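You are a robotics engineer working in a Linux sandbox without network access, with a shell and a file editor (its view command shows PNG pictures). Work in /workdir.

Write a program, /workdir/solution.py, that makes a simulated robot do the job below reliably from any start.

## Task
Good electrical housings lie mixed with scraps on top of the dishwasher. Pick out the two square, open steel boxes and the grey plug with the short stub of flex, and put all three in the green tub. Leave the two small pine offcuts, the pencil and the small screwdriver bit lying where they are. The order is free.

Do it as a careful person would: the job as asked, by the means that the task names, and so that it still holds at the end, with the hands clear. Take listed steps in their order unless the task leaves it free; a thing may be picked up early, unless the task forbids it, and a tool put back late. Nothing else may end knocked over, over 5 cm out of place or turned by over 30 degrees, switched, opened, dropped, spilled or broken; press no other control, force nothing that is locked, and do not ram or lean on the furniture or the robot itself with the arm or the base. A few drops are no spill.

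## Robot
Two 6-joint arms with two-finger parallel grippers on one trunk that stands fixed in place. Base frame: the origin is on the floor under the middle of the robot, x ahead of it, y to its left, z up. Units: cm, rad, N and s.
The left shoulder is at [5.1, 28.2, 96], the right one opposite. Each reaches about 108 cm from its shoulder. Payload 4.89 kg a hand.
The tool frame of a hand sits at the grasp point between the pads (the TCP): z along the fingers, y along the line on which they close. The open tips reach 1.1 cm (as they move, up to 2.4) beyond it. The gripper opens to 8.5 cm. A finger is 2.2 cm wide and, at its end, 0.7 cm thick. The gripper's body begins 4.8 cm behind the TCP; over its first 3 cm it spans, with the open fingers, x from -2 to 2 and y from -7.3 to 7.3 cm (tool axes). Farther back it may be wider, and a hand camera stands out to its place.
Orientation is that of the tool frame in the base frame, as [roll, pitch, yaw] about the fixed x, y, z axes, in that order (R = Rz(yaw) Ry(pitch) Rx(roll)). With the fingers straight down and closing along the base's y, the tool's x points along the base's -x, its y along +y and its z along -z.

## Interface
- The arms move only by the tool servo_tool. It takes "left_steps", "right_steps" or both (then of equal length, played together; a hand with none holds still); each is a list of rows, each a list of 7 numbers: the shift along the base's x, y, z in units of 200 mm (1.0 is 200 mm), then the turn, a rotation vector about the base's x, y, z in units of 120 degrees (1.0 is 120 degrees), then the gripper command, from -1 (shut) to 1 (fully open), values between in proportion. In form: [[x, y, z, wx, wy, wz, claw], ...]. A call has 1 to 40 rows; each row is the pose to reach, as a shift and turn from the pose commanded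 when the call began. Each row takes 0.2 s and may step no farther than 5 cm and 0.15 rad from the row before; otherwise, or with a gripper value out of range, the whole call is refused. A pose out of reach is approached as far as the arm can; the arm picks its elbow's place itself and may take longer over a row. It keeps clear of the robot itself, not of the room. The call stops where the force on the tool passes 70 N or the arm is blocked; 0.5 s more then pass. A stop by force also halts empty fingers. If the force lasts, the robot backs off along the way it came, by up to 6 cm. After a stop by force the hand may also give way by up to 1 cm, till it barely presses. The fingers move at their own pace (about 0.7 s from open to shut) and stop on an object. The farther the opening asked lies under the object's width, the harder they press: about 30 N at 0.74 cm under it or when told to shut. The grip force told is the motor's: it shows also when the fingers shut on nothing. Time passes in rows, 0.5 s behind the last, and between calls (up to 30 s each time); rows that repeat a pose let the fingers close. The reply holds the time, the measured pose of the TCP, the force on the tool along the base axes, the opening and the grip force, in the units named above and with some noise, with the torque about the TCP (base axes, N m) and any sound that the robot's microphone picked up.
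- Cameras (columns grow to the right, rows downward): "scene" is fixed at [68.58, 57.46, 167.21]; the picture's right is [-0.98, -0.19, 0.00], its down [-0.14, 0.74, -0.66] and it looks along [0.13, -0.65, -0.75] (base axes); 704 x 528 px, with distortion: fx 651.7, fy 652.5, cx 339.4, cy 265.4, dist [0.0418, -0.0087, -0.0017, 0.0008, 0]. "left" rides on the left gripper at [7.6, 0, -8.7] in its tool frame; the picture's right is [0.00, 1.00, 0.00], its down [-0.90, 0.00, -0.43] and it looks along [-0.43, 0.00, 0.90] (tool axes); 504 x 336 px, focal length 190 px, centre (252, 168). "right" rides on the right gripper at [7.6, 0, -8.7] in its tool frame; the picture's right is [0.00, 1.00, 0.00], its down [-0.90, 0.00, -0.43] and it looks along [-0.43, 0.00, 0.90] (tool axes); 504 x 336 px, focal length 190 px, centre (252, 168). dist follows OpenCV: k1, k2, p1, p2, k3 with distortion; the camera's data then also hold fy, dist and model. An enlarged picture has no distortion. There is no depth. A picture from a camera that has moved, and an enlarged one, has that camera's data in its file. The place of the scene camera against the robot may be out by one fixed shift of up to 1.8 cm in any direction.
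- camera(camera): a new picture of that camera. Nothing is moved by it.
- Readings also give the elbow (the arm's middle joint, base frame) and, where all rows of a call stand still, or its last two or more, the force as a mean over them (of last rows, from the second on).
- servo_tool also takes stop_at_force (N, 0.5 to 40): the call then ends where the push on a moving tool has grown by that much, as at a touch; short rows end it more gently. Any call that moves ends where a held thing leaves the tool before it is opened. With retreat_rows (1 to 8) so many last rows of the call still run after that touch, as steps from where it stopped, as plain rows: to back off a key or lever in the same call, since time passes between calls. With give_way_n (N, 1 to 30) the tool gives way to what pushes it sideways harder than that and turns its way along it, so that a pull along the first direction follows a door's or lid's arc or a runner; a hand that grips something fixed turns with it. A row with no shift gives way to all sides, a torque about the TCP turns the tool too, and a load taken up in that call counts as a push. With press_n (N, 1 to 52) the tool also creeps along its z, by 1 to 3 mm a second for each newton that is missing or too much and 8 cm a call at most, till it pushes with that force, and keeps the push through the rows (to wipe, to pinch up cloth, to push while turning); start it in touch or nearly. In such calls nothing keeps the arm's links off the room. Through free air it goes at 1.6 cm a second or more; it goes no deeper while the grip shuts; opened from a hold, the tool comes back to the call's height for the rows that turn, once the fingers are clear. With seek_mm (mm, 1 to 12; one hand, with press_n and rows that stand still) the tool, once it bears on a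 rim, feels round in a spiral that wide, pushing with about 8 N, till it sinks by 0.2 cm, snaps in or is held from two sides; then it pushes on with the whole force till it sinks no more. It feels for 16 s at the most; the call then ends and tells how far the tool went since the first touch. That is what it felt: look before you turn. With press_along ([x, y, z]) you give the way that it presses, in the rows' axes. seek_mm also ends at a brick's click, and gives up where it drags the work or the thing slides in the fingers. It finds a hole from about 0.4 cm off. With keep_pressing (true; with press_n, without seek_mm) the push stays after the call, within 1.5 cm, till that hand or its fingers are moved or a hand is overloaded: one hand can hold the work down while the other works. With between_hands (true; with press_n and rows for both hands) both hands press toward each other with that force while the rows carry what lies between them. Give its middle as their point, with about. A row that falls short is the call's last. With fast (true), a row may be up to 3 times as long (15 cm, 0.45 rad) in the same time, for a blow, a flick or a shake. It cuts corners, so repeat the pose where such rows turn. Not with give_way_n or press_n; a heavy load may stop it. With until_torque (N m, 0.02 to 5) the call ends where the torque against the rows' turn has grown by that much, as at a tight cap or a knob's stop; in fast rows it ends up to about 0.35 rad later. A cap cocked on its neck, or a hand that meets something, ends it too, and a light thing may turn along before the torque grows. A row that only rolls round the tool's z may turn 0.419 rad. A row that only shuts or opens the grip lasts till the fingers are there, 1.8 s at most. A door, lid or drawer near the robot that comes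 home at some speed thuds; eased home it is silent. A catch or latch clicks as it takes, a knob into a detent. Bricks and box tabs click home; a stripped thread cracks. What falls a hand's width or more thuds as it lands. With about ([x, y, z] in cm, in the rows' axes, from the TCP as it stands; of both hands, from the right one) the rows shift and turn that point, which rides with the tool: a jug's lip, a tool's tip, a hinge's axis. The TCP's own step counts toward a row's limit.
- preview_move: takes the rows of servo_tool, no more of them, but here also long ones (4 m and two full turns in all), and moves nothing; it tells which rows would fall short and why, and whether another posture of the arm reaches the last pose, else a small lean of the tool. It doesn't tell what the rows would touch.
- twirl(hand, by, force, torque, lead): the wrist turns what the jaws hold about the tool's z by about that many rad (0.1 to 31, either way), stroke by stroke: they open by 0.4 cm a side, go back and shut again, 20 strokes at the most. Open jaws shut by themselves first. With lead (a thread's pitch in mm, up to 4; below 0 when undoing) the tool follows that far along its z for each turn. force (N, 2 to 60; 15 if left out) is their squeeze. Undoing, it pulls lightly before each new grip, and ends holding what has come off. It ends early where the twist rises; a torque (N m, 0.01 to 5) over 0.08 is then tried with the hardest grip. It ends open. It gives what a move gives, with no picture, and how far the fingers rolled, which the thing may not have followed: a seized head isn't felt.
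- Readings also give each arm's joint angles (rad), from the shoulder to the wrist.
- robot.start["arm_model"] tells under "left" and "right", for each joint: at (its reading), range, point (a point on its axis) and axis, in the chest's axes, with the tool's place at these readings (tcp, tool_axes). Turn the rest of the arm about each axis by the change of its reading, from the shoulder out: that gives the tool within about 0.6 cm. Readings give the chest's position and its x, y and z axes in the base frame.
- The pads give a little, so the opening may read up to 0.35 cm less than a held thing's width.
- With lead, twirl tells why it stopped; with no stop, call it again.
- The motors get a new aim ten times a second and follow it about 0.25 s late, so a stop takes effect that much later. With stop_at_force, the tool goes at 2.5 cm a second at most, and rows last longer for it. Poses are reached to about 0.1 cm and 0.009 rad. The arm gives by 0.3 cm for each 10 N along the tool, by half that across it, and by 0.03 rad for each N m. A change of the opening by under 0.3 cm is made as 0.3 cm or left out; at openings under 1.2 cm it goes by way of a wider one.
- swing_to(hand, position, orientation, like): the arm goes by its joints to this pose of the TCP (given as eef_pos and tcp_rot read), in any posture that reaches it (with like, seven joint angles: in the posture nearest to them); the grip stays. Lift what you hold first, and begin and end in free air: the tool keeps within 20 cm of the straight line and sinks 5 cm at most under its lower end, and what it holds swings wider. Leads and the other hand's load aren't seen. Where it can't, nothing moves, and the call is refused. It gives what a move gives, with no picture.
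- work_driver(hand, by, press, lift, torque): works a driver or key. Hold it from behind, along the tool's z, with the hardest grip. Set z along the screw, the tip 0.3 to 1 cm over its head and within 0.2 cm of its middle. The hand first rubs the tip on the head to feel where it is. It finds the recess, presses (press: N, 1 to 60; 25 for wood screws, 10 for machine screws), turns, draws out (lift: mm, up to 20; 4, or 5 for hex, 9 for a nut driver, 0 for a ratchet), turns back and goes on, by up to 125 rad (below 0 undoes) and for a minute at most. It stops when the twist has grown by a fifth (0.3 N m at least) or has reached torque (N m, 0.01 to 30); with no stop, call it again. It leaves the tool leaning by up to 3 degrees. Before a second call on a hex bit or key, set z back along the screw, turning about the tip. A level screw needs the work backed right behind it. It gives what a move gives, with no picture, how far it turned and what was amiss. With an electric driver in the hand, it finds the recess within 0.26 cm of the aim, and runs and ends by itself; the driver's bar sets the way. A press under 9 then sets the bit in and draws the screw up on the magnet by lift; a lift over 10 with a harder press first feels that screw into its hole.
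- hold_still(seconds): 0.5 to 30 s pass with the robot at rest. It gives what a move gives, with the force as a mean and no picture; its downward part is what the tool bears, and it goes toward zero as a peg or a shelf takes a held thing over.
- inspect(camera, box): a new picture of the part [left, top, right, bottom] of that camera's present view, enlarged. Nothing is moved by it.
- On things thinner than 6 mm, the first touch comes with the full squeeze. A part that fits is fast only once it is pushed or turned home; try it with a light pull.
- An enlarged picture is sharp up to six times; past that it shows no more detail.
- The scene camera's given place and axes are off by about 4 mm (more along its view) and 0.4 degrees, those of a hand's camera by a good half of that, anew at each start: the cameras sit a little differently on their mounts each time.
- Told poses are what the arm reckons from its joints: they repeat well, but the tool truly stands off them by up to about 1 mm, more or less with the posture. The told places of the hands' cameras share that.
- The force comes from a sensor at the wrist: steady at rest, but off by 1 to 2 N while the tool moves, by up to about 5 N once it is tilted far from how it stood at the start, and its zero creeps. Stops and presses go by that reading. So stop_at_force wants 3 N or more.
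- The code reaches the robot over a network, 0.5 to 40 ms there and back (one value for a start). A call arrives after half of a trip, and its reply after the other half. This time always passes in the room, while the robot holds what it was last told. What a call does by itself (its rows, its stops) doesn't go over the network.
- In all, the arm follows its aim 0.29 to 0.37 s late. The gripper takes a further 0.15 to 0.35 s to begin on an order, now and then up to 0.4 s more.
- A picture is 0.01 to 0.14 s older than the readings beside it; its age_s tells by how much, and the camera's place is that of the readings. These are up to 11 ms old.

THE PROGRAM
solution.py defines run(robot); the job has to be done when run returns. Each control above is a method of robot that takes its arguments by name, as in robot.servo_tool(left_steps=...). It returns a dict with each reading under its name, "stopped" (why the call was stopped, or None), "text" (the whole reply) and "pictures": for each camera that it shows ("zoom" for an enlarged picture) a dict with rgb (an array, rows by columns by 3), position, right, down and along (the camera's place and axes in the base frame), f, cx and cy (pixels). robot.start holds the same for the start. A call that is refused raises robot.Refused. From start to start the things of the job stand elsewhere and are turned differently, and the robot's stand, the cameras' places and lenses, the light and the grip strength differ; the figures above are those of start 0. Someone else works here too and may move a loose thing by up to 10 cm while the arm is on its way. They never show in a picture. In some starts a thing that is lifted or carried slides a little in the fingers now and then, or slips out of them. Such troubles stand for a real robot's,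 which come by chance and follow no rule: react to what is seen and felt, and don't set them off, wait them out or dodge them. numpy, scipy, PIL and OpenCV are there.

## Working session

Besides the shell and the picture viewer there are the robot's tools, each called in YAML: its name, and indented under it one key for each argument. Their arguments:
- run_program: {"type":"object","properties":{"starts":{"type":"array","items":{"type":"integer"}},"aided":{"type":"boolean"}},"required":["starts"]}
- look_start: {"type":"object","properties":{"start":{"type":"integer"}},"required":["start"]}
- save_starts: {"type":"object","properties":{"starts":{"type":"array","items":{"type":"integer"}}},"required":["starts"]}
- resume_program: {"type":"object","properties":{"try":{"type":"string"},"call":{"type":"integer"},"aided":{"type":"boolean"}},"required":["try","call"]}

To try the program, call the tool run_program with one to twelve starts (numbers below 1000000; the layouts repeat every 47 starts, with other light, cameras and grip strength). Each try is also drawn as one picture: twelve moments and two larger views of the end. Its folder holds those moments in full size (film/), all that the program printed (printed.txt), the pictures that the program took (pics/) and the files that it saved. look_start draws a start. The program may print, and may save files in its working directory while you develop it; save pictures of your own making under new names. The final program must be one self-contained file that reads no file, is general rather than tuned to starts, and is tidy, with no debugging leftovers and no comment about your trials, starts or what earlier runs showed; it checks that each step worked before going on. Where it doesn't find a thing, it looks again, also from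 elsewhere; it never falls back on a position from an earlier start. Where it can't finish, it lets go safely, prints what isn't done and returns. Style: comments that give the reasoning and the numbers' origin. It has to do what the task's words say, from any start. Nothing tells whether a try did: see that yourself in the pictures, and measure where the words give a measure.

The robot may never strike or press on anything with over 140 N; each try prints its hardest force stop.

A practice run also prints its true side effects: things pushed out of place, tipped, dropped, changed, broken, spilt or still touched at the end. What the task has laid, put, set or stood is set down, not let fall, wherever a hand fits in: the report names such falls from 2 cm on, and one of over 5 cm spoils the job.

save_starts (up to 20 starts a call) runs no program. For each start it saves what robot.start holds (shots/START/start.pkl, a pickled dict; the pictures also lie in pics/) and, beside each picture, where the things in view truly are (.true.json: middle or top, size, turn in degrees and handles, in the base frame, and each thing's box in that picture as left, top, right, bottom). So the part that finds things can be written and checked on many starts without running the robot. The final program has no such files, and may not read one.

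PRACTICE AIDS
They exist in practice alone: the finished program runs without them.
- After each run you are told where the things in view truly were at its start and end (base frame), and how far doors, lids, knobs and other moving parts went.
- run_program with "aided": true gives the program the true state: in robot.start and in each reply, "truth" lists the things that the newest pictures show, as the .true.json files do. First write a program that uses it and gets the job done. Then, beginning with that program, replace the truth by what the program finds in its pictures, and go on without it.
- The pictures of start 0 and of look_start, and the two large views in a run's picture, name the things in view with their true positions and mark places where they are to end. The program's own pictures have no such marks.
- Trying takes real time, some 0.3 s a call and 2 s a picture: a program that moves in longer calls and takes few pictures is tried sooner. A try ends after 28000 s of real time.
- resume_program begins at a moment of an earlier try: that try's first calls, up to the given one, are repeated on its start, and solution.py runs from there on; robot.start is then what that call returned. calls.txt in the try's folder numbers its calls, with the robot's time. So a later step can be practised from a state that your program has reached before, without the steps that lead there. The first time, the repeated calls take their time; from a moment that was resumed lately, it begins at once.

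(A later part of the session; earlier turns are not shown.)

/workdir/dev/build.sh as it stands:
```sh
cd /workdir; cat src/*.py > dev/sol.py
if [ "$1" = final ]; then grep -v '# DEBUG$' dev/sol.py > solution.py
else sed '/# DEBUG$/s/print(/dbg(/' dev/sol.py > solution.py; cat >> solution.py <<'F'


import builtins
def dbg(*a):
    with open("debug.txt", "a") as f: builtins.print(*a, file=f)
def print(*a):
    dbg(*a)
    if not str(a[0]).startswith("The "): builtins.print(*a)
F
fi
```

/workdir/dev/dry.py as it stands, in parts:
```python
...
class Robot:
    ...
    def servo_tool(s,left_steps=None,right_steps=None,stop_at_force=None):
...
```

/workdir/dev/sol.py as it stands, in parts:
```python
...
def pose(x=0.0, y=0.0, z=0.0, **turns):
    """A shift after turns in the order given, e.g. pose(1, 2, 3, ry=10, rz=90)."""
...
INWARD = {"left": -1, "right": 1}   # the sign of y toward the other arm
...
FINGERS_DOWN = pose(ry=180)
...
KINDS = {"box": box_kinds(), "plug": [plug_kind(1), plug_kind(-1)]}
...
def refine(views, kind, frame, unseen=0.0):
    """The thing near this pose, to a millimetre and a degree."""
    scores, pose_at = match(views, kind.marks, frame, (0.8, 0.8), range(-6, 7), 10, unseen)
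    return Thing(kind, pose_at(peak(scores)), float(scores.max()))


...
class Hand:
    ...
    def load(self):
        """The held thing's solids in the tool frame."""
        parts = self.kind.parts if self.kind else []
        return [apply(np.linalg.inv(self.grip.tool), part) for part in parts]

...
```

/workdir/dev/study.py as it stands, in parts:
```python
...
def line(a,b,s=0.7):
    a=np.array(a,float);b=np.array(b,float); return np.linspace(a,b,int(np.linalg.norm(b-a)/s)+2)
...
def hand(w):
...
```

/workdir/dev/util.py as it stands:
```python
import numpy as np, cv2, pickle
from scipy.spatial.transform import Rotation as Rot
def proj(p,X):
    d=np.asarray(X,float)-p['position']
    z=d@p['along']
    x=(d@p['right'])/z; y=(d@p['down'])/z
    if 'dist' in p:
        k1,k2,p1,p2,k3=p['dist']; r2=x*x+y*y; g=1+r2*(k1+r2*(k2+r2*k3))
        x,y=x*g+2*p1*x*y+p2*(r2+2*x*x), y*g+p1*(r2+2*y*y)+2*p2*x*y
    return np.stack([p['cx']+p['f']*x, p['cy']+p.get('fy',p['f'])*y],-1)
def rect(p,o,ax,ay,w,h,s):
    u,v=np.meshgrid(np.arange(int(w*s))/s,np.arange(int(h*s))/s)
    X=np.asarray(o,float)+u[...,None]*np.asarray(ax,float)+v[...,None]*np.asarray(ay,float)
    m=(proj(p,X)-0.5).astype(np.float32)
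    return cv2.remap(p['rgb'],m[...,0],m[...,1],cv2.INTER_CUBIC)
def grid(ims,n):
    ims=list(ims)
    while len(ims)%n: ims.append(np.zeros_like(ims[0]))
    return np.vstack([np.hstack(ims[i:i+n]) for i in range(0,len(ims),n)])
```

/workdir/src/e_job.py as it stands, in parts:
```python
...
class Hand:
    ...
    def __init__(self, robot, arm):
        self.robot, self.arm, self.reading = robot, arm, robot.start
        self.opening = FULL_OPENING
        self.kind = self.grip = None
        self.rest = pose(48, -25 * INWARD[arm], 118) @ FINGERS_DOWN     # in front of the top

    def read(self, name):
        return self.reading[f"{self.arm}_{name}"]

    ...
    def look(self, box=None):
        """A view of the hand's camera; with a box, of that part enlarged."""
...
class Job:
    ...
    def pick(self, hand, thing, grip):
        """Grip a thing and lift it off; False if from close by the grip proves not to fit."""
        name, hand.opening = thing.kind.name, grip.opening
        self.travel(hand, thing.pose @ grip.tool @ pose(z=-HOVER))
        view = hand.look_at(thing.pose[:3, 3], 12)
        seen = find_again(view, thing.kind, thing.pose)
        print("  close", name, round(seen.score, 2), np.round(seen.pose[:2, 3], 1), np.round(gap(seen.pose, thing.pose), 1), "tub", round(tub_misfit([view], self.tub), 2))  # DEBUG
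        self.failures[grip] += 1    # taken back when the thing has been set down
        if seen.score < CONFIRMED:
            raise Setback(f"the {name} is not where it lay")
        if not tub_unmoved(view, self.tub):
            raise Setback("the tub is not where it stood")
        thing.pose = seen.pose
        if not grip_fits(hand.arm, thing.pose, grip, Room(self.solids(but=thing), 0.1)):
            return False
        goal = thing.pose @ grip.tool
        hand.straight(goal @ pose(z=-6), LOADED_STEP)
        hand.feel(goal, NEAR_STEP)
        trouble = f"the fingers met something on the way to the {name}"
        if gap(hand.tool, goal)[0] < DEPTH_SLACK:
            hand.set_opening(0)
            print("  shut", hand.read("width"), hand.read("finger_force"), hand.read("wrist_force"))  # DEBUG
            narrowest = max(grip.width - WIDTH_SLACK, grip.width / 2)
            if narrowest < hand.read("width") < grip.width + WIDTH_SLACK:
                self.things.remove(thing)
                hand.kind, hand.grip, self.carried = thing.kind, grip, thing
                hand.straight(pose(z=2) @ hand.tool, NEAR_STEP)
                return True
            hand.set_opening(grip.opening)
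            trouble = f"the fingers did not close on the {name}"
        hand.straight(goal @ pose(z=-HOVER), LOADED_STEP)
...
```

resume_program:
  try: "024_start28"
  call: 39
  aided: true

```text
start 28: the program ran to its end; ended at 105 s after 1 calls; force stops 0; side effects: none; picture: runs/027_start28/film.png
truly, at the start (base frame, cm): single steel back box middle [77.8, 14.0, 82.9], turned -83.0 degrees; green tub middle [92.1, 13.8, 88.4], turned -70.0 degrees; single steel back box middle [91.2, -25.6, 82.9], turned 148.0 degrees; plug with a flex stub middle [78.6, -17.7, 82.4], turned -95.0 degrees
truly, at the end (base frame, cm): green tub middle [95.1, 14.6, 88.4], turned -82.0 degrees; single steel back box middle [83.5, 12.3, 82.9], turned 158.0 degrees; plug with a flex stub middle [78.6, -17.7, 82.4], turned -95.0 degrees; pine offcut middle [76.0, -3.9, 81.9], turned 60.0 degrees; pine offcut middle [90.0, -10.9, 81.9], turned 10.0 degrees; built-in dishwasher program dial middle [61.5, 3.1, 72.7], turned to 0.0 degrees (shut 0.0, open 240.0); carpenter pencil middle [105.5, -8.1, 81.5], turned 35.0 degrees
truly, parts that move: built-in dishwasher program dial turns from 0 (shut) to 240 (open) degrees: 0 at the start, 0 to 0 on the way, 0 at the end
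t: 105.4
left_eef_pos: [47.93, 25.03, 118.01]
left_tcp_rot: [-3.138, 0.005, -3.141]
left_wrist_force: [0.1, 0.1, 0.7]
left_moment: [-0.02, 0.01, -0.01]
left_width: 8.51
left_finger_force: 0.0
left_joint angles: [0.082, -0.141, 0.0, 1.607, 1.473, 1.567, 0.082]
left_elbow: [0.0, 41.79, 138.09]
right_eef_pos: [78.31, 10.51, 97.17]
right_tcp_rot: [3.14, 0.178, 2.787]
right_wrist_force: [0.7, -0.7, 0.6]
right_moment: [0.11, 0.1, -0.03]
right_width: 1.87
right_finger_force: 0.1
right_joint angles: [0.515, 1.054, 0.0, 0.443, 1.614, 1.705, 0.86]
right_elbow: [37.81, -23.2, 116.97]
right joints allow a turn about the tool's z of: [2.094, -3.84]
chest position: [0.0, -0.01, 96.02]
chest axes: [[1.0, 0
green tub [95.1, 14.6, 88.4] None 0
single steel back box [83.5, 12.3, 82.9] None 0
plug with a flex stub [78.6, -17.7, 82.4] None 0
```

```bash
cd /workdir; cat > solution.py <<'F'
def run(robot):
    s = robot.start
    print(s["right_eef_pos"], s["right_tcp_rot"], s["right_wrist_force"], s["right_moment"], s["right_width"], s["stopped"])
    robot.camera(camera="right")
    r = robot.camera(camera="scene")
    for t in r["truth"]:
        if any(k in t["name"] for k in ("tub", "box")): print({k: v for k, v in t.items() if k != "box"})
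F
```

```text
(no output)
```

resume_program:
  try: "024_start28"
  call: 34
  aided: true

```text
start 28: the program ran to its end; ended at 90 s after 2 calls; force stops 0; side effects: back box is still touched; picture: runs/028_start28/film.png
truly, at the start (base frame, cm): single steel back box middle [77.8, 14.0, 82.9], turned -83.0 degrees; green tub middle [92.1, 13.8, 88.4], turned -70.0 degrees; single steel back box middle [91.2, -25.6, 82.9], turned 148.0 degrees; plug with a flex stub middle [78.6, -17.7, 82.4], turned -95.0 degrees
truly, at the end (base frame, cm): single steel back box middle [93.6, 10.0, 83.3], turned -71.0 degrees; green tub middle [92.1, 13.8, 88.4], turned -70.0 degrees; single steel back box middle [95.2, -20.1, 84.9], turned 148.0 degrees; plug with a flex stub middle [78.6, -17.7, 82.4], turned -95.0 degrees; pine offcut middle [90.0, -10.9, 81.9], turned 10.0 degrees; carpenter pencil middle [105.5, -8.1, 81.5], turned 35.0 degrees; pine offcut middle [76.0, -3.9, 81.9], turned 60.0 degrees; orange organiser cup middle [97.2, -45.9, 79.6], turned 38.0 degrees; open screw box middle [86.5, -56.0, 80.3], turned -18.0 degrees; top peninsula drawer middle [85.1, -62.1, 74.9], slid to 0.0 (shut 0.0, open 40.0); thirty millimetre wood screw middle [91.2, -62.8, 75.2], turned -21.0 degrees; built-in dishwasher program dial middle [61.5, 3.1, 72.7], turned to 0.0 degrees (shut 0.0, open 240.0)
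truly, parts that move: built-in dishwasher program dial turns from 0 (shut) to 240 (open) degrees: 0 at the start, 0 to 0 on the way, 0 at the end; top peninsula drawer slides from 0 (shut) to 400 (open) mm: 0 at the start, 0 to 0 on the way, 0 at the end
[92.45, -22.46, 87.39] [-3.136, 0.171, 2.581] [0.0, -0.3, -0.5] [0.02, 0.05, 0.0] 0.29 None
{'name': 'single steel back box', 'centre': [93.6, 10.0, 83.3], 'size': [7.2, 7.2, 3.5], 'yaw': -71.0, 'tilt': 0, 'foot_top_z': [81.6, 85.1]}
{'name': 'green tub', 'centre': [92.1, 13.8, 88.4], 'size': [17.0, 12.0, 14.5], 'yaw': -70.0, 'tilt': 0, 'foot_top_z': [81.2, 95.7]}
{'name': 'single steel back box', 'centre': [95.2, -20.1, 84.9], 'size': [7.2, 7.2, 3.5], 'yaw': 148.0, 'tilt': 0, 'foot_top_z': [83.1, 86.7]}
{'name': 'plug with a flex stub', 'centre': [78.6, -17.7, 82.4], 'size': [6.9, 12.1, 2.5], 'yaw': -95.0, 'tilt': 0, 'foot_top_z': [81.1, 83.6]}
{'name': 'open screw box', 'centre': [86.5, -56.0, 80.3], 'size': [18.9, 13.5, 11.9], 'yaw': -18.0, 'tilt': 0, 'foot_top_z': [74.4, 86.3]}
```

resume_program:
  try: "024_start28"
  call: 35
  aided: true

```text
start 28: the program ran to its end; ended at 96 s after 2 calls; force stops 0; side effects: back box is still touched; picture: runs/029_start28/film.png
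truly, at the start (base frame, cm): single steel back box middle [77.8, 14.0, 82.9], turned -83.0 degrees; green tub middle [92.1, 13.8, 88.4], turned -70.0 degrees; single steel back box middle [91.2, -25.6, 82.9], turned 148.0 degrees; plug with a flex stub middle [78.6, -17.7, 82.4], turned -95.0 degrees
truly, at the end (base frame, cm): green tub middle [92.1, 13.8, 88.4], turned -70.0 degrees; single steel back box middle [82.3, 12.9, 98.9], turned 160.0 degrees; plug with a flex stub middle [78.6, -17.7, 82.4], turned -95.0 degrees; pine offcut middle [76.0, -3.9, 81.9], turned 60.0 degrees; pine offcut middle [90.0, -10.9, 81.9], turned 10.0 degrees; built-in dishwasher program dial middle [61.5, 3.1, 72.7], turned to 0.0 degrees (shut 0.0, open 240.0); carpenter pencil middle [105.5, -8.1, 81.5], turned 35.0 degrees
truly, parts that move: top peninsula drawer slides from 0 (shut) to 400 (open) mm: 0 at the start, 0 to 0 on the way, 0 at the end; built-in dishwasher program dial turns from 0 (shut) to 240 (open) degrees: 0 at the start, 0 to 0 on the way, 0 at the end
[80.01, 9.9, 101.17] [3.102, 0.204, 2.787] [0.3, -0.2, -0.5] [0.01, 0.06, 0.0] 0.29 None
{'name': 'green tub', 'centre': [92.1, 13.8, 88.4], 'size': [17.0, 12.0, 14.5], 'yaw': -70.0, 'tilt': 0, 'foot_top_z': [81.2, 95.7]}
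{'name': 'single steel back box', 'centre': [82.3, 12.9, 98.9], 'size': [7.2, 7.2, 3.5], 'yaw': 160.0, 'tilt': 3, 'foot_top_z': [96.9, 100.9]}
{'name': 'plug with a flex stub', 'centre': [78.6, -17.7, 82.4], 'size': [6.9, 12.1, 2.5], 'yaw': -95.0, 'tilt': 0, 'foot_top_z': [81.1, 83.6]}
```

resume_program:
  try: "024_start28"
  call: 36
  aided: true

```text
start 28: the program ran to its end; ended at 98 s after 2 calls; force stops 0; side effects: back box is still touched; picture: runs/030_start28/film.png
truly, at the start (base frame, cm): single steel back box middle [77.8, 14.0, 82.9], turned -83.0 degrees; green tub middle [92.1, 13.8, 88.4], turned -70.0 degrees; single steel back box middle [91.2, -25.6, 82.9], turned 148.0 degrees; plug with a flex stub middle [78.6, -17.7, 82.4], turned -95.0 degrees
truly, at the end (base frame, cm): green tub middle [95.1, 14.6, 88.4], turned -82.0 degrees; single steel back box middle [82.8, 12.6, 87.2], turned 161.0 degrees; plug with a flex stub middle [78.6, -17.7, 82.4], turned -95.0 degrees; pine offcut middle [76.0, -3.9, 81.9], turned 60.0 degrees; pine offcut middle [90.0, -10.9, 81.9], turned 10.0 degrees; built-in dishwasher program dial middle [61.5, 3.1, 72.7], turned to 0.0 degrees (shut 0.0, open 240.0); carpenter pencil middle [105.5, -8.1, 81.5], turned 35.0 degrees
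truly, parts that move: top peninsula drawer slides from 0 (shut) to 400 (open) mm: 0 at the start, 0 to 0 on the way, 0 at the end; built-in dishwasher program dial turns from 0 (shut) to 240 (open) degrees: 0 at the start, 0 to 0 on the way, 0 at the end
[80.03, 9.86, 89.42] [-3.136, 0.174, 2.797] [0.3, -0.1, -0.2] [-0.04, 0.08, 0.01] 0.29 None
{'name': 'green tub', 'centre': [95.1, 14.6, 88.4], 'size': [17.0, 12.0, 14.5], 'yaw': -82.0, 'tilt': 0, 'foot_top_z': [81.2, 95.7]}
{'name': 'single steel back box', 'centre': [82.8, 12.6, 87.2], 'size': [7.2, 7.2, 3.5], 'yaw': 161.0, 'tilt': 37, 'foot_top_z': [83.6, 90.8]}
{'name': 'plug with a flex stub', 'centre': [78.6, -17.7, 82.4], 'size': [6.9, 12.1, 2.5], 'yaw': -95.0, 'tilt': 0, 'foot_top_z': [81.1, 83.6]}
```

```bash
cd /workdir; cp dev/final_a.py solution.py; ls runs/02[89]_start28/pics runs/030_start28/pics
```

```text
runs/028_start28/pics:
048_right.json
048_right.png
049_scene.json
049_scene.png

runs/029_start28/pics:
051_right.json
051_right.png
052_scene.json
052_scene.png

runs/030_start28/pics:
052_right.json
052_right.png
053_scene.json
053_scene.png
```

```bash
cd /workdir; grep -A14 LAG runs/025_start20/debug.txt | cut -c1-300; cat runs/0[12]*/debug.txt | grep LAG | cut -c1-200 | tail -20; cat > solution.py <<'F'
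import numpy as np
def run(robot):
    s = robot.start
    print(s["text"])
    for _ in range(2):
        r = robot.servo_tool(left_steps=[[0, 0, 0, 0, 0, 0, -0.34]] * 2)
        print(r["left_eef_pos"], r["left_tcp_rot"], r["left_joint angles"], r["left_wrist_force"], r["stopped"])
F
```

```text
  LAG left [1.2 1.6] 16 [ 95.  21. 104.  -4. -19.  95.] [ 69. -24.  95.   9. -18.  27.] [ 69. -23.  95.   9. -18.  28.] [0.733, 1.124, 0.0, 0.386, 1.649, 1.894, 1.206] t: 81.4
left_eef_pos: [69.45, -22.9, 95.45]
left_tcp_rot: [-3.122, 0.351, -2.643]
left_wrist_force: [0.0, 0.3, -0.2]
left_moment: [-0.04, -0.02, -0.01]
left_width: 2.85
left_finger_force: 0.0
left_joint angles: [0.733, 1.124, 0.0, 0.386, 1.649, 1.894, 1.206]
left_elbow: [34.0, 15.8, 114.39]
left han
Looking again, as the left hand did not get where it was sent (None).
  tub [95.1 17.7] 0.06
  found [('b0', 0.89, 74, -25), ('b1', 0.87, 74, -25), ('b2', 0.36, 72, -25), ('p0', 0.78, 77, -10), ('p1', 0.38, 77, -10)]
  choose box [np.float64(0.01), np.float64(1.51)]
  close box 0.89 [ 74.2 -24.8] [0.3 4. ] tub 0.0
  LAG right [12.8 21.6] 25 [ 85.   9. 102.   9. -14. 114.] [ 95.  28.  91.  37. -47. 201.] [ 92.  23. 103.  36. -48. 179.] [0.489, 1.431, 0.0, 0.037, 2.512, 1.436, -2.548] t: 62.9
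  LAG right [0.5 0.5] 6 [88. -9. 85.  0.  0. 34.] [88. -9. 87.  0.  0. 34.] [88. -9. 86.  0. -0. 34.] [0.227, 1.134, 0.0, 0.531, 1.669, 1.571, -0.372] t: 262.0
  LAG left [1.2 1.6] 16 [ 95.  21. 104.  -4. -19.  95.] [ 69. -24.  95.   9. -18.  27.] [ 69. -23.  95.   9. -18.  28.] [0.733, 1.124, 0.0, 0.386, 1.649, 1.894, 1.206] t: 81.4
```

resume_program:
  try: "024_start20"
  call: 29
  aided: true

```text
start 20: the program ran to its end; ended at 89 s after 2 calls; force stops 0; side effects: none; picture: runs/031_start20/film.png
truly, at the start (base frame, cm): single steel back box middle [76.8, 22.3, 82.9], turned -99.0 degrees; green tub middle [95.0, 17.4, 88.4], turned 0.0 degrees; single steel back box middle [74.2, -25.2, 82.9], turned -155.0 degrees; plug with a flex stub middle [76.3, -6.7, 82.4], turned -180.0 degrees
truly, at the end (base frame, cm): single steel back box middle [91.3, 17.9, 83.3], turned 90.0 degrees; green tub middle [95.0, 17.4, 88.4], turned 0.0 degrees; single steel back box middle [74.2, -25.2, 82.9], turned -155.0 degrees; plug with a flex stub middle [76.3, -6.7, 82.4], turned -180.0 degrees; pine offcut middle [85.0, 0.4, 81.9], turned 10.0 degrees; pine offcut middle [71.0, 7.4, 81.9], turned 60.0 degrees; large cross-head driver bit middle [100.3, -15.2, 81.5], turned 30.0 degrees; orange organiser cup middle [92.2, -45.9, 79.6], turned 38.0 degrees; built-in dishwasher program dial middle [56.5, 3.1, 72.7], turned to 0.0 degrees (shut 0.0, open 240.0); open screw box middle [81.5, -56.0, 80.3], turned -18.0 degrees; carpenter pencil middle [100.5, 3.2, 81.5], turned 35.0 degrees
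truly, parts that move: built-in dishwasher program dial turns from 0 (shut) to 240 (open) degrees: 0 at the start, 0 to 0 on the way, 0 at the end
t: 87.1
left_eef_pos: [69.52, -22.74, 95.46]
left_tcp_rot: [-3.122, 0.345, -2.632]
left_wrist_force: [0.1, 0.3, 0.1]
left_moment: [-0.04, 0.0, -0.01]
left_width: 2.85
left_finger_force: 0.1
left_joint angles: [0.731, 1.127, 0.0, 0.375, 1.637, 1.89, 1.216]
left_elbow: [34.1, 15.81, 114.2]
left hand out of reach, approached as far as the arm can: row 15 (row 15: the arm would meet the other arm; short by 1.4 cm and 0.035 rad)
right_eef_pos: [47.99, -24.96, 117.96]
right_tcp_rot: [-3.14, 0.0, 3.141]
right_wrist_force: [0.0, 0.1, -0.2]
right_moment: [-0.02, 0.0, 0.0]
right_width: 8.51
right_finger_force: 0.1
right_joint angles: [0.087, -0.134, 0.0, 1.6, 1.468, 1.573, 0.086]
right_elbow: [0.29, -41.81, 138.1]
left joints allow a turn about the tool's z of: [4.189, -1.745]
chest position: [0.01, -0.02, 96.0]
chest axes: [[1.0, -0.0001, -0.0001], [0.0001, 1.0, 0.0001], [0.0001, -0.0001, 1.0]]
[69.55, -22.7, 95.5] [-3.121, 0.344, -2.63] [0.73, 1.127, 0.0, 0.375, 1.639, 1.888, 1.216] [0.3, 0.5, 0.3] None
[69.55, -22.7, 95.5] [-3.121, 0.344, -2.63] [0.73, 1.127, 0.0, 0.375, 1.639, 1.888, 1.216] [0.1, 0.3, 0.4] None
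```

```bash
cd /workdir; cp dev/final_a.py solution.py
```

```text
(no output)
```

```bash
cd /workdir/dev; python - <<'F'
import cv2,json,glob,numpy as np
from util import grid
ims=[]
for d in ('024_start28','024_start20','024_start21','024_start24','024_start25','024_start27'):
    f=f'/workdir/runs/{d}/pics/000_scene'; im=cv2.imread(f+'.png'); j=json.load(open(f+'.json'))
    j=j.get('camera',j) if isinstance(j.get('camera'),dict) else j
    P=np.array(j['position']); R,D,A=(np.array(j[k]) for k in ('right','down','along'))
    def pr(p):
        r=np.array(p)-P; z=max(r@A,1); return (int(j['cx']+j['f']*(r@R)/z),int(j['cy']+j['f']*(r@D)/z))
    for y in (-48,48):
        cv2.line(im,pr((46,y,0)),pr((46,y,118)),(0,255,255),1); cv2.circle(im,pr((46,y,118)),5,(0,0,255),-1); cv2.circle(im,pr((46,y,0)),4,(255,0,0),-1)
    cv2.putText(im,str(np.round(P)),(4,16),0,.6,(0,255,255),2); ims.append(cv2.resize(im,(528,396)))
ims+= [cv2.resize(cv2.imread(f'/workdir/runs/024_start28/pics/000_{a}.png'),(528,396)) for a in ('left','right')]
ims.append(cv2.resize(cv2.imread('/workdir/runs/024_start28/film/00_0s.png'),(528,396)))
cv2.imwrite('v.png',grid(ims,3))
F
```

```text
(no output)
```

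View /workdir/dev/v.png

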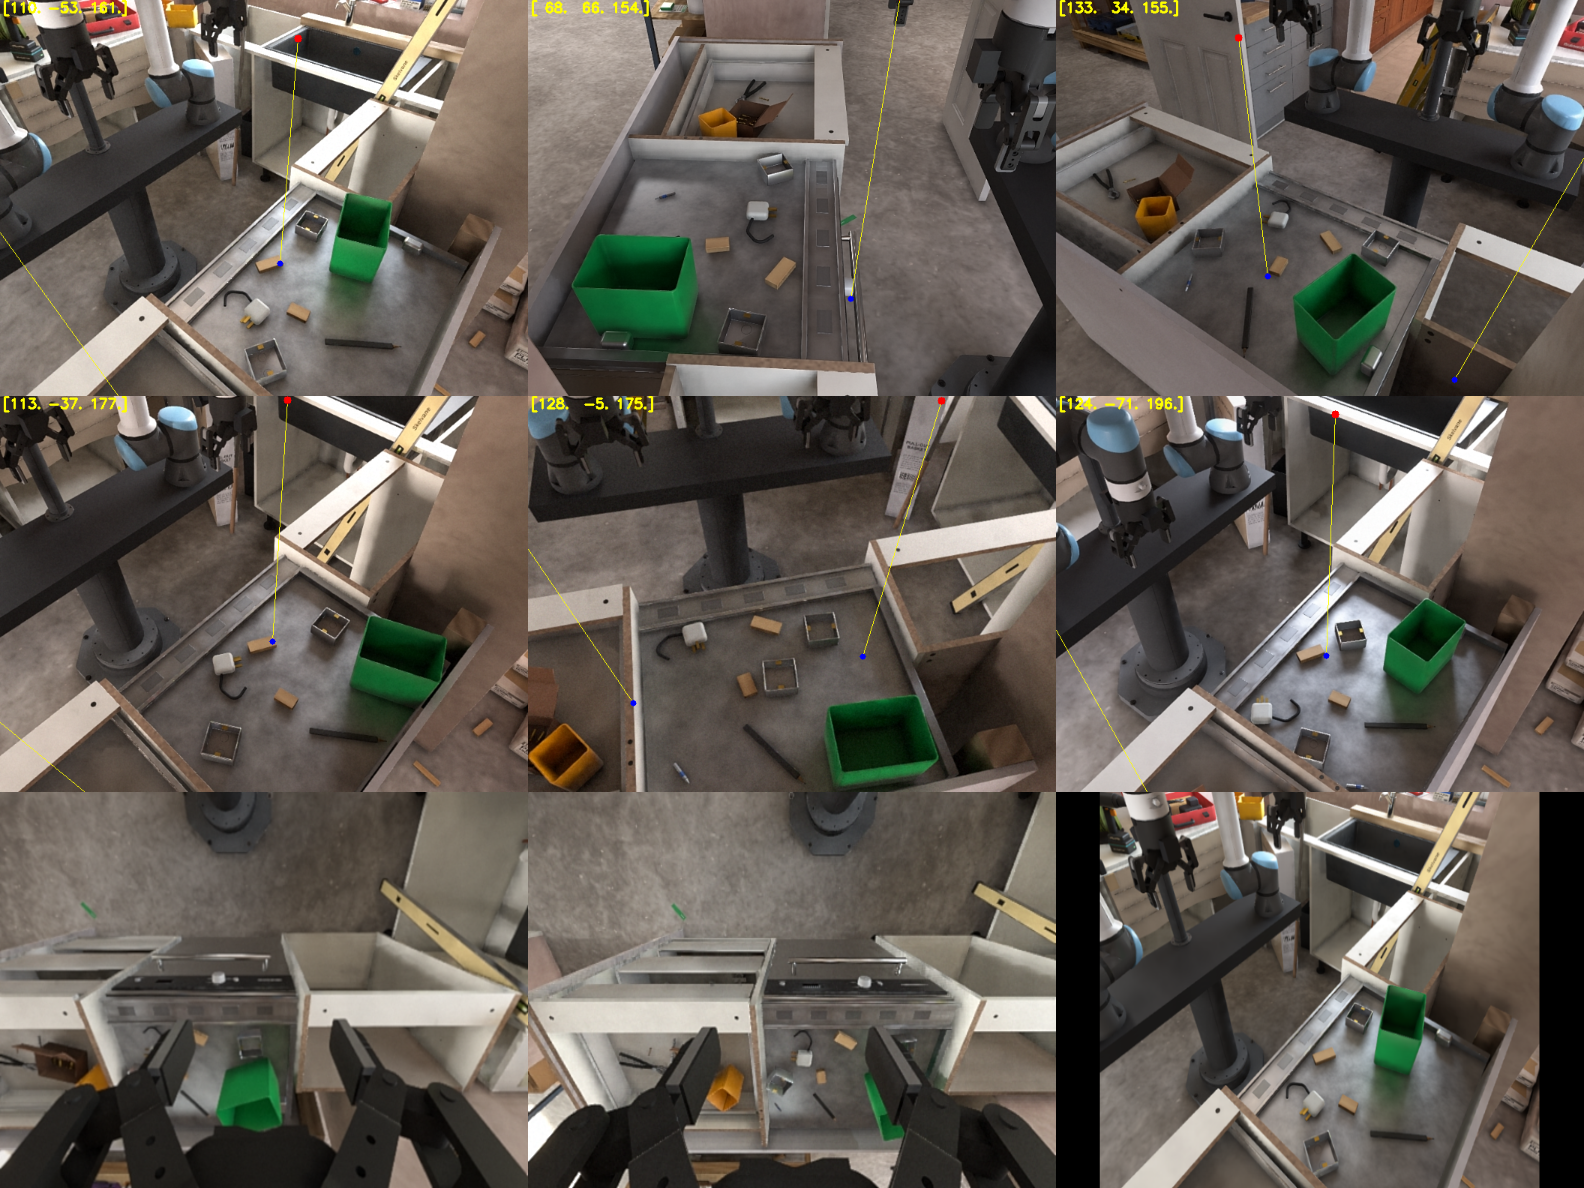

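```bash
cd /workdir; python - <<'F'
def edit(p, pairs):
    s=open(p).read()
    for a,b in pairs:
        assert s.count(a)==1,a
        s=s.replace(a,b)
    open(p,'w').write(s)
edit('src/e_job.py',[
("        self.rest = pose(48, -25 * INWARD[arm], 118) @ FINGERS_DOWN     # in front of the top\n",
 "        # In front of the cabinets, clear of the other wrist when that reaches across the top.\n        self.rest = pose(46, -45 * INWARD[arm], 118) @ FINGERS_DOWN\n"),
("        self.failures[grip] += 1    # taken back when the thing has been set down\n",""),
("        name, hand.opening = thing.kind.name, grip.opening\n","        name, hand.opening = thing.kind.name, grip.opening\n        self.failures[grip] += 1    # taken back when the thing has been set down\n"),
("            narrowest = max(","            held_log(hand, thing, grip)  # DEBUG\n            narrowest = max("),
])
F
bash dev/build.sh; cat >> solution.py <<'F'

import pickle
_held = []
def held_log(hand, thing, grip):
    view = hand.look()
    _held.append(dict(picture=view.picture, tool=hand.tool, width=hand.read("width"), name=thing.kind.name, kind=KINDS[thing.kind.name].index(thing.kind), grip=thing.kind.grips.index(grip), pose=thing.pose))
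    pickle.dump(_held, open("held.pkl", "wb"))
    dbg("  held", round(refine([view], thing.kind, thing.pose, 0.5).score, 2))
F
```

```text
(no output)
```

run_program:
  starts: [20,28,52,63,66,58,51,75,60,55]
  aided: true

```text
start 20: the program ran to its end; ended at 197 s after 80 calls; force stops 0; side effects: none; picture: runs/032_start20/film.png
truly, at the start (base frame, cm): single steel back box middle [76.8, 22.3, 82.9], turned -99.0 degrees; green tub middle [95.0, 17.4, 88.4], turned 0.0 degrees; single steel back box middle [74.2, -25.2, 82.9], turned -155.0 degrees; plug with a flex stub middle [76.3, -6.7, 82.4], turned -180.0 degrees
truly, at the end (base frame, cm): single steel back box middle [90.6, 17.8, 83.3], turned 91.0 degrees; green tub middle [94.9, 17.4, 88.4], turned 0.0 degrees; single steel back box middle [98.3, 17.7, 83.3], turned 179.0 degrees; plug with a flex stub middle [94.9, 17.9, 86.6], turned -90.0 degrees
truly, parts that move: built-in dishwasher program dial turns from 0 (shut) to 240 (open) degrees: 0 at the start, 0 to 0 on the way, 0 at the end; top peninsula drawer slides from 0 (shut) to 400 (open) mm: 0 at the start, 0 to 0 on the way, 0 at the end; built-in dishwasher door turns from 0 (shut) to 88 (open) degrees: -0 at the start, -0 to -0 on the way, -0 at the end
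Both boxes and the plug are in the tub.

start 28: the program ran to its end; ended at 320 s after 123 calls; force stops 0; side effects: none; picture: runs/032_start28/film.png
truly, at the start (base frame, cm): single steel back box middle [77.8, 14.0, 82.9], turned -83.0 degrees; green tub middle [92.1, 13.8, 88.4], turned -70.0 degrees; single steel back box middle [91.2, -25.6, 82.9], turned 148.0 degrees; plug with a flex stub middle [78.6, -17.7, 82.4], turned -95.0 degrees
truly, at the end (base frame, cm): single steel back box middle [93.9, 9.7, 83.3], turned -70.0 degrees; green tub middle [92.2, 13.6, 88.4], turned -70.0 degrees; single steel back box middle [91.0, 17.2, 83.3], turned 18.0 degrees; plug with a flex stub middle [92.2, 14.8, 86.2], turned -161.0 degrees
truly, parts that move: built-in dishwasher program dial turns from 0 (shut) to 240 (open) degrees: 0 at the start, 0 to 0 on the way, 0 at the end; top peninsula drawer slides from 0 (shut) to 400 (open) mm: 0 at the start, 0 to 0 on the way, 0 at the end
Looking again, as the fingers did not close on the plug.
Both boxes and the plug are in the tub.

start 52: the program ran to its end; ended at 348 s after 146 calls; force stops 0; side effects: none; picture: runs/032_start52/film.png
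truly, at the start (base frame, cm): single steel back box middle [72.4, 16.2, 82.9], turned -9.0 degrees; green tub middle [88.6, 13.3, 88.4], turned 146.0 degrees; single steel back box middle [92.1, -23.5, 82.9], turned -75.0 degrees; plug with a flex stub middle [72.8, -24.5, 82.4], turned 85.0 degrees
truly, at the end (base frame, cm): single steel back box middle [86.0, 15.7, 83.3], turned -125.0 degrees; green tub middle [88.6, 13.3, 88.4], turned 146.0 degrees; single steel back box middle [92.3, 11.8, 84.9], turned 56.0 degrees; plug with a flex stub middle [88.6, 13.0, 87.9], turned 42.0 degrees
truly, parts that move: built-in dishwasher program dial turns from 0 (shut) to 240 (open) degrees: 0 at the start, 0 to 0 on the way, 0 at the end; top peninsula drawer slides from 0 (shut) to 400 (open) mm: 0 at the start, 0 to 0 on the way, 0 at the end; built-in dishwasher door turns from 0 (shut) to 88 (open) degrees: -0 at the start, -0 to -0 on the way, -0 at the end
Looking again, as the box slipped from the left hand.
Looking again, as the fingers met something on the way to the plug.
Looking again, as the tub is not where it stood.
Both boxes and the plug are in the tub.

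start 63: the program ran to its end; ended at 255 s after 104 calls; force stops 0; side effects: none; picture: runs/032_start63/film.png
truly, at the start (base frame, cm): single steel back box middle [74.5, 21.2, 82.9], turned 53.0 degrees; green tub middle [100.0, 17.0, 88.4], turned 0.0 degrees; single steel back box middle [106.5, -8.3, 82.9], turned -74.0 degrees; plug with a flex stub middle [73.1, -20.5, 82.4], turned 92.0 degrees
truly, at the end (base frame, cm): single steel back box middle [103.5, 17.2, 83.3], turned -91.0 degrees; green tub middle [99.9, 17.0, 88.4], turned 0.0 degrees; single steel back box middle [95.9, 17.5, 84.9], turned 89.0 degrees; plug with a flex stub middle [100.5, 17.5, 86.4], turned -114.0 degrees
truly, parts that move: built-in dishwasher program dial turns from 0 (shut) to 240 (open) degrees: 0 at the start, 0 to 0 on the way, 0 at the end; top peninsula drawer slides from 0 (shut) to 400 (open) mm: 0 at the start, 0 to 0 on the way, 0 at the end
Both boxes and the plug are in the tub.

start 66: the program ran to its end; ended at 418 s after 168 calls; force stops 0; side effects: none; picture: runs/032_start66/film.png
truly, at the start (base frame, cm): single steel back box middle [81.8, 20.1, 82.9], turned 107.0 degrees; green tub middle [102.1, 14.7, 88.4], turned -90.0 degrees; single steel back box middle [91.0, -13.1, 82.9], turned -160.0 degrees; plug with a flex stub middle [80.0, -24.0, 82.4], turned -169.0 degrees
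truly, at the end (base frame, cm): single steel back box middle [103.4, 16.0, 83.3], turned -178.0 degrees; green tub middle [102.1, 14.7, 88.4], turned -90.0 degrees; single steel back box middle [103.3, 12.6, 86.8], turned -179.0 degrees; plug with a flex stub middle [103.8, 12.8, 89.7], turned 5.0 degrees
truly, parts that move: built-in dishwasher program dial turns from 0 (shut) to 240 (open) degrees: 0 at the start, 0 to 0 on the way, 0 at the end; top peninsula drawer slides from 0 (shut) to 400 (open) mm: 0 at the start, 0 to 0 on the way, 0 at the end
Looking again, as the tub is not where it stood.
Looking again, as the fingers did not close on the plug.
Looking again, as the plug slipped from the right hand.
Looking again, as the plug slipped from the right hand.
Looking again, as the plug slipped from the left hand.
Both boxes and the plug are in the tub.

start 58: the program ran to its end; ended at 710 s after 283 calls; force stops 0; side effects: none; picture: runs/032_start58/film.png
truly, at the start (base frame, cm): single steel back box middle [94.2, 14.5, 82.9], turned 108.0 degrees; green tub middle [92.9, -0.5, 88.4], turned -3.0 degrees; single steel back box middle [94.5, -26.7, 82.9], turned 104.0 degrees; plug with a flex stub middle [76.2, -25.2, 82.4], turned -14.0 degrees
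truly, at the end (base frame, cm): single steel back box middle [96.4, -0.3, 83.3], turned -94.0 degrees; green tub middle [92.8, -0.5, 88.4], turned -3.0 degrees; single steel back box middle [89.1, -1.7, 85.8], turned 96.0 degrees; plug with a flex stub middle [92.6, -1.3, 85.1], turned -78.0 degrees
truly, parts that move: built-in dishwasher program dial turns from 0 (shut) to 240 (open) degrees: 0 at the start, 0 to 0 on the way, 0 at the end; top peninsula drawer slides from 0 (shut) to 400 (open) mm: 0 at the start, 0 to 0 on the way, 0 at the end
Looking again, as the fingers did not close on the box.
Looking again, as the tub is not where it stood.
Looking again, as the tub is not where it stood.
Looking again, as the tub is not where it stood.
Looking again, as the tub is not where it stood.
Looking again, as the tub is not where it stood.
Looking again, as the tub is not where it stood.
Looking again, as the tub is not where it stood.
Looking again, as the tub is not where it stood.
Looking again, as the tub is not where it stood.
Looking again, as the tub is not where it stood.
Looking again, as the tub is not where it stood.
Looking again, as the tub is not where it stood.
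Looking again, as the tub is not where it stood.
Looking again, as the tub is not where it stood.
Both boxes and the plug are in the tub.

start 51: the program ran to its end; ended at 578 s after 238 calls; force stops 0; side effects: none; picture: runs/032_start51/film.png
truly, at the start (base frame, cm): single steel back box middle [85.9, 15.6, 82.9], turned 160.0 degrees; green tub middle [104.1, 16.8, 88.4], turned 174.0 degrees; single steel back box middle [94.2, -13.3, 82.9], turned -177.0 degrees; plug with a flex stub middle [79.1, -17.1, 82.4], turned -21.0 degrees
truly, at the end (base frame, cm): single steel back box middle [106.7, 15.8, 83.3], turned -95.0 degrees; green tub middle [104.1, 16.8, 88.4], turned 174.0 degrees; single steel back box middle [104.1, 16.9, 86.8], turned 86.0 degrees; plug with a flex stub middle [106.1, 16.7, 89.4], turned -96.0 degrees
truly, parts that move: built-in dishwasher program dial turns from 0 (shut) to 240 (open) degrees: 0 at the start, 0 to 0 on the way, 0 at the end
Looking again, as the plug slipped from the left hand.
Looking again, as the tub is not where it stood.
Looking again, as the tub is not where it stood.
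Looking again, as the tub is not where it stood.
Looking again, as the tub is not where it stood.
Looking again, as the tub is not where it stood.
Looking again, as the tub is not where it stood.
Looking again, as the tub is not where it stood.
Looking again, as the tub is not where it stood.
Looking again, as the tub is not where it stood.
Not done. Not known to be in the tub: plug.

start 75: the program ran to its end; ended at 220 s after 90 calls; force stops 0; side effects: none; picture: runs/032_start75/film.png
truly, at the start (base frame, cm): single steel back box middle [77.8, 14.0, 82.9], turned -83.0 degrees; green tub middle [92.1, 13.8, 88.4], turned -70.0 degrees; single steel back box middle [91.2, -25.6, 82.9], turned 148.0 degrees; plug with a flex stub middle [78.6, -17.7, 82.4], turned -95.0 degrees
truly, at the end (base frame, cm): single steel back box middle [90.1, 17.7, 83.3], turned -71.0 degrees; green tub middle [92.1, 13.8, 88.4], turned -71.0 degrees; single steel back box middle [93.6, 10.3, 83.3], turned -158.0 degrees; plug with a flex stub middle [90.9, 14.1, 86.6], turned 9.0 degrees
truly, parts that move: built-in dishwasher program dial turns from 0 (shut) to 240 (open) degrees: 0 at the start, 0 to 0 on the way, 0 at the end; built-in dishwasher door turns from 0 (shut) to 88 (open) degrees: -0 at the start, -0 to -0 on the way, -0 at the end; top peninsula drawer slides from 0 (shut) to 400 (open) mm: 0 at the start, 0 to 0 on the way, 0 at the end
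Both boxes and the plug are in the tub.

start 60: the program ran to its end; ended at 239 s after 90 calls; force stops 0; side effects: none; picture: runs/032_start60/film.png
truly, at the start (base frame, cm): single steel back box middle [78.4, 4.1, 82.9], turned 101.0 degrees; green tub middle [98.1, 7.4, 88.4], turned 84.0 degrees; single steel back box middle [92.1, -23.7, 82.9], turned -70.0 degrees; plug with a flex stub middle [72.8, -21.4, 82.4], turned -102.0 degrees
truly, at the end (base frame, cm): single steel back box middle [98.4, 3.7, 83.3], turned -180.0 degrees; green tub middle [98.1, 7.4, 88.4], turned 84.0 degrees; single steel back box middle [98.5, 10.8, 85.0], turned 0.0 degrees; plug with a flex stub middle [99.1, 4.5, 88.0], turned -5.0 degrees
truly, parts that move: built-in dishwasher program dial turns from 0 (shut) to 240 (open) degrees: 0 at the start, 0 to 0 on the way, 0 at the end; built-in dishwasher door turns from 0 (shut) to 88 (open) degrees: -0 at the start, -0 to -0 on the way, -0 at the end; top peninsula drawer slides from 0 (shut) to 400 (open) mm: 0 at the start, 0 to 0 on the way, 0 at the end
Both boxes and the plug are in the tub.

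start 55: the program ran to its end; ended at 671 s after 251 calls; force stops 0; side effects: none; picture: runs/032_start55/film.png
truly, at the start (base frame, cm): single steel back box middle [81.0, 6.7, 82.9], turned 5.0 degrees; green tub middle [95.0, 16.3, 88.4], turned 0.0 degrees; single steel back box middle [89.5, -9.6, 82.9], turned 177.0 degrees; plug with a flex stub middle [80.5, -26.6, 82.4], turned 97.0 degrees; pine offcut middle [71.0, 6.3, 81.9], turned 60.0 degrees
truly, at the end (base frame, cm): single steel back box middle [91.8, 16.8, 83.3], turned 90.0 degrees; green tub middle [95.0, 16.3, 88.4], turned 0.0 degrees; single steel back box middle [89.5, -9.6, 82.9], turned 177.0 degrees; plug with a flex stub middle [95.8, 18.0, 84.5], turned -112.0 degrees
truly, parts that move: built-in dishwasher program dial turns from 0 (shut) to 240 (open) degrees: 0 at the start, 0 to 0 on the way, 0 at the end; top peninsula drawer slides from 0 (shut) to 400 (open) mm: 0 at the start, 0 to 0 on the way, 0 at the end; built-in dishwasher door turns from 0 (shut) to 88 (open) degrees: -0 at the start, -0 to -0 on the way, -0 at the end
Looking again, as the box slipped from the left hand.
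Looking again, as the tub is not where it stood.
Looking again, as the tub is not where it stood.
Looking again, as the tub is not where it stood.
Looking again, as the fingers met something on the way to the plug.
Looking again, as the tub is not where it stood.
Looking again, as the tub is not where it stood.
Looking again, as the tub is not where it stood.
Looking again, as the tub is not where it stood.
Looking again, as the tub is not where it stood.
Looking again, as the tub is not where it stood.
Looking again, as the tub is not where it stood.
Looking again, as the tub is not where it stood.
Looking again, as the tub is not where it stood.
Looking again, as the tub is not where it stood.
Not done. Not known to be in the tub: box.
```

```bash
cd /workdir; for s in 58 51 55; do echo "== $s"; cut -c1-150 runs/032_start$s/debug.txt | grep -v -E 'found|choose|held' | head -48; done
```

```text
== 58
  tub [93.1 -0.8] 0.06
  tub [92.7 -0.7] 0.07
  close box 0.88 [ 94.3 -26.4] [0.2 1. ] tub 0.0
  shut 0.0 26.8 [0.2, 0.1, 0.7]
Looking again, as the fingers did not close on the box.
  tub [93.1 -0.8] 0.06
  close box 0.86 [ 99.8 -25.5] [0.2 1. ] tub 0.46
Looking again, as the tub is not where it stood.
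  tub [93.1 -0.8] 0.06
  close box 0.88 [ 99.8 -25.5] [0.2 1. ] tub 0.48
Looking again, as the tub is not where it stood.
  tub [93.1 -0.8] 0.06
  close box 0.93 [93.9 14.4] [0.3 2. ] tub 0.13
  shut 0.29 31.5 [-0.6, -0.6, 0.6]
  laid [79.3 11.6] 0.0 [-0.1, -0.4, 0.0]
  close box 0.89 [79.1 11.6] [0.2 0. ] tub 0.19
  shut 0.29 30.4 [0.7, 0.1, 0.0]
  entry 0.06
  in tub lowest 0.0 short 0.0 False [ 98.  -0.  89.  -2. -32. -93.] [0.3, 1.0, -0.8]
  tub [92.7 -0.7] 0.12
The box is in the tub.
  close box 0.85 [100.1 -25.5] [0.1 0. ] tub 0.41
Looking again, as the tub is not where it stood.
  tub [93.1 -0.8] 0.07
  close box 0.84 [ 99.9 -25.5] [0.1 0. ] tub 0.57
Looking again, as the tub is not where it stood.
  tub [93.1 -0.8] 0.09
  close box 0.84 [ 99.8 -25.6] [0.2 1. ] tub 0.48
Looking again, as the tub is not where it stood.
  tub [93.1 -0.8] 0.09
  close plug 0.9 [ 76.  -21.4] [0.3 0. ] tub 0.11
  shut 5.08 36.1 [0.8, -0.1, 0.1]
  entry 0.1
  in tub lowest 1.5 short 0.0 False [ 95.  -0.  89.   2. -23. -78.] [0.5, 0.2, -0.6]
  tub [92.7 -0.7] 0.14
The plug is in the tub.
  close box 0.86 [100.2 -25.5] [0.2 0. ] tub 0.41
Looking again, as the tub is not where it stood.
  tub [93.1 -0.8] 0.09
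  close box 0.81 [100.  -25.6] [0.1 0. ] tub 0.59
Looking again, as the tub is not where it stood.
  tub [93.1 -0.8] 0.1
  close box 0.8 [100.1 -25.4] [0.2 1. ] tub 0.36
Looking again, as the tub is not where it stood.
  tub [93.2 -0.8] 0.1
  close box 0.82 [100.1 -25.7] [0.3 0. ] tub 0.4
Looking again, as the tub is not where it stood.
  tub [93.  -0.8] 0.06
== 51
  tub [104.3  17. ] 0.09
  tub [104.   17.2] 0.05
  close box 0.89 [86.3 15.5] [0.2 1. ] tub 0.2
  shut 0.3 30.1 [-0.2, -0.2, 0.0]
  entry 0.03
  in tub lowest -0.0 short 0.1 False [107.  16.  89.  -4. -40.  84.] [2.1, -0.6, 1.4]
  tub [103.6  16.7] 0.11
The box is in the tub.
  close box 0.9 [ 93.7 -13.3] [0.1 0. ] tub 0.34
  shut 0.3 30.0 [1.0, 0.2, 0.4]
  laid [83.  9.] -0.03 [-0.2, 0.5, 0.7]
  close box 0.73 [83.8  9.3] [0.8 1. ] tub 0.26
  shut 0.3 30.0 [-0.7, -0.6, 0.8]
  entry 0.16
  in tub lowest 3.5 short -0.0 False [106.  17.  93.  -4. -36. -96.] [1.6, -0.8, -0.1]
  tub [104.   17.3] 0.16
The box is in the tub.
  close plug 0.87 [ 79.9 -13.5] [0.6 5. ] tub 0.0
  shut 5.03 34.6 [0.4, -0.6, 0.2]
Looking again, as the plug slipped from the left hand.
  tub [104.3  17. ] 0.11
  close plug 0.87 [ 81.6 -11.6] [0.5 5. ] tub 0.01
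  shut 5.03 35.2 [0.3, 0.1, 0.5]
  entry 0.21
  in tub lowest 4.7 short 1.1 True [107.  17.  94. -17. -39. -96.] [1.2, -0.6, 0.4]
Looking again, as the tub is not where it stood.
  tub [104.3  17.1] 0.15
Looking again, as the tub is not where it stood.
  tub [104.2  17.1] 0.15
Looking again, as the tub is not where it stood.
  tub [104.4  17. ] 0.16
Looking again, as the tub is not where it stood.
  tub [104.5  17. ] 0.16
Looking again, as the tub is not where it stood.
  tub [104.4  17.1] 0.15
Looking again, as the tub is not where it stood.
  tub [104.4  17. ] 0.15
Looking again, as the tub is not where it stood.
  tub [104.3  17.1] 0.15
Looking again, as the tub is not where it stood.
  tub [104.3  17.2] 0.15
Looking again, as the tub is not where it stood.
Not done. Not known to be in the tub: plug.
== 55
  tub [95.3 16.4] 0.06
  tub [94.4 16.1] 0.04
  close box 0.91 [81.1  6.8] [0.2 1. ] tub 0.22
  shut 0.27 38.7 [-0.4, 0.6, -0.4]
Looking again, as the box slipped from the left hand.
  tub [95.2 16.4] 0.06
  close box 0.87 [81.   6.6] [0.1 1. ] tub 0.12
  shut 0.27 38.0 [1.0, 0.3, 0.0]
  entry 0.05
  in tub lowest -0.0 short 0.0 False [ 95.  17.  87.  -1.  -6. -90.] [0.1, 0.4, -2.0]
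  tub [94.5 16.1] 0.1
The box is in the tub.
  close box 0.92 [89.6 -9.7] [0.1 0. ] tub 0.48
Looking again, as the tub is not where it stood.
  tub [95.2 16.4] 0.07
  close box 0.93 [89.4 -9.9] [0.2 1. ] tub 0.58
Looking again, as the tub is not where it stood.
  tub [95.2 16.4] 0.06
  close box 0.9 [89.7 -9.6] [0.1 1. ] tub 0.48
Looking again, as the tub is not where it stood.
  tub [95.2 16.4] 0.06
  close plug 0.51 [ 77.2 -29. ] [1.1 0. ] tub 0.0
Looking again, as the fingers met something on the way to the plug.
  tub [95.1 16.3] 0.11
  close plug 0.91 [ 82.1 -26.9] [0.2 2. ] tub 0.0
  shut 5.04 42.3 [-0.5, -0.2, 2.4]
  laid [74.8 -5.5] 0.1 [0.2, 0.6, 0.6]
  close plug 0.83 [75.  -5.4] [0.3 2. ] tub 0.0
  shut 5.08 42.8 [0.2, 0.8, -0.8]
  entry 0.12
  in tub lowest 3.5 short 0.6 True [ 96.  17.  89. -10.  -8. -83.] [0.4, 0.5, 0.0]
  tub [94.5 16.1] 0.12
The plug is in the tub.
  close box 0.91 [89.2 -9.9] [0.3 1. ] tub 0.56
Looking again, as the tub is not where it stood.
  tub [95.2 16.4] 0.09
  close box 0.88 [89.9 -9.7] [0.5 0. ] tub 0.32
Looking again, as the tub is not where it stood.
  tub [95.2 16.4] 0.07
  close box 0.9 [90.  -9.3] [0.6 1. ] tub 0.34
Looking again, as the tub is not where it stood.
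  tub [95.2 16.4] 0.07
  close box 0.95 [89.3 -9.9] [0.4 1. ] tub 0.76
Looking again, as the tub is not where it stood.
  tub [95.  16.3] 0.13
  close box 0.89 [89.9 -9.7] [0.6 0. ] tub 0.45
Looking again, as the tub is not where it stood.
  tub [95.1 16.3] 0.12
```

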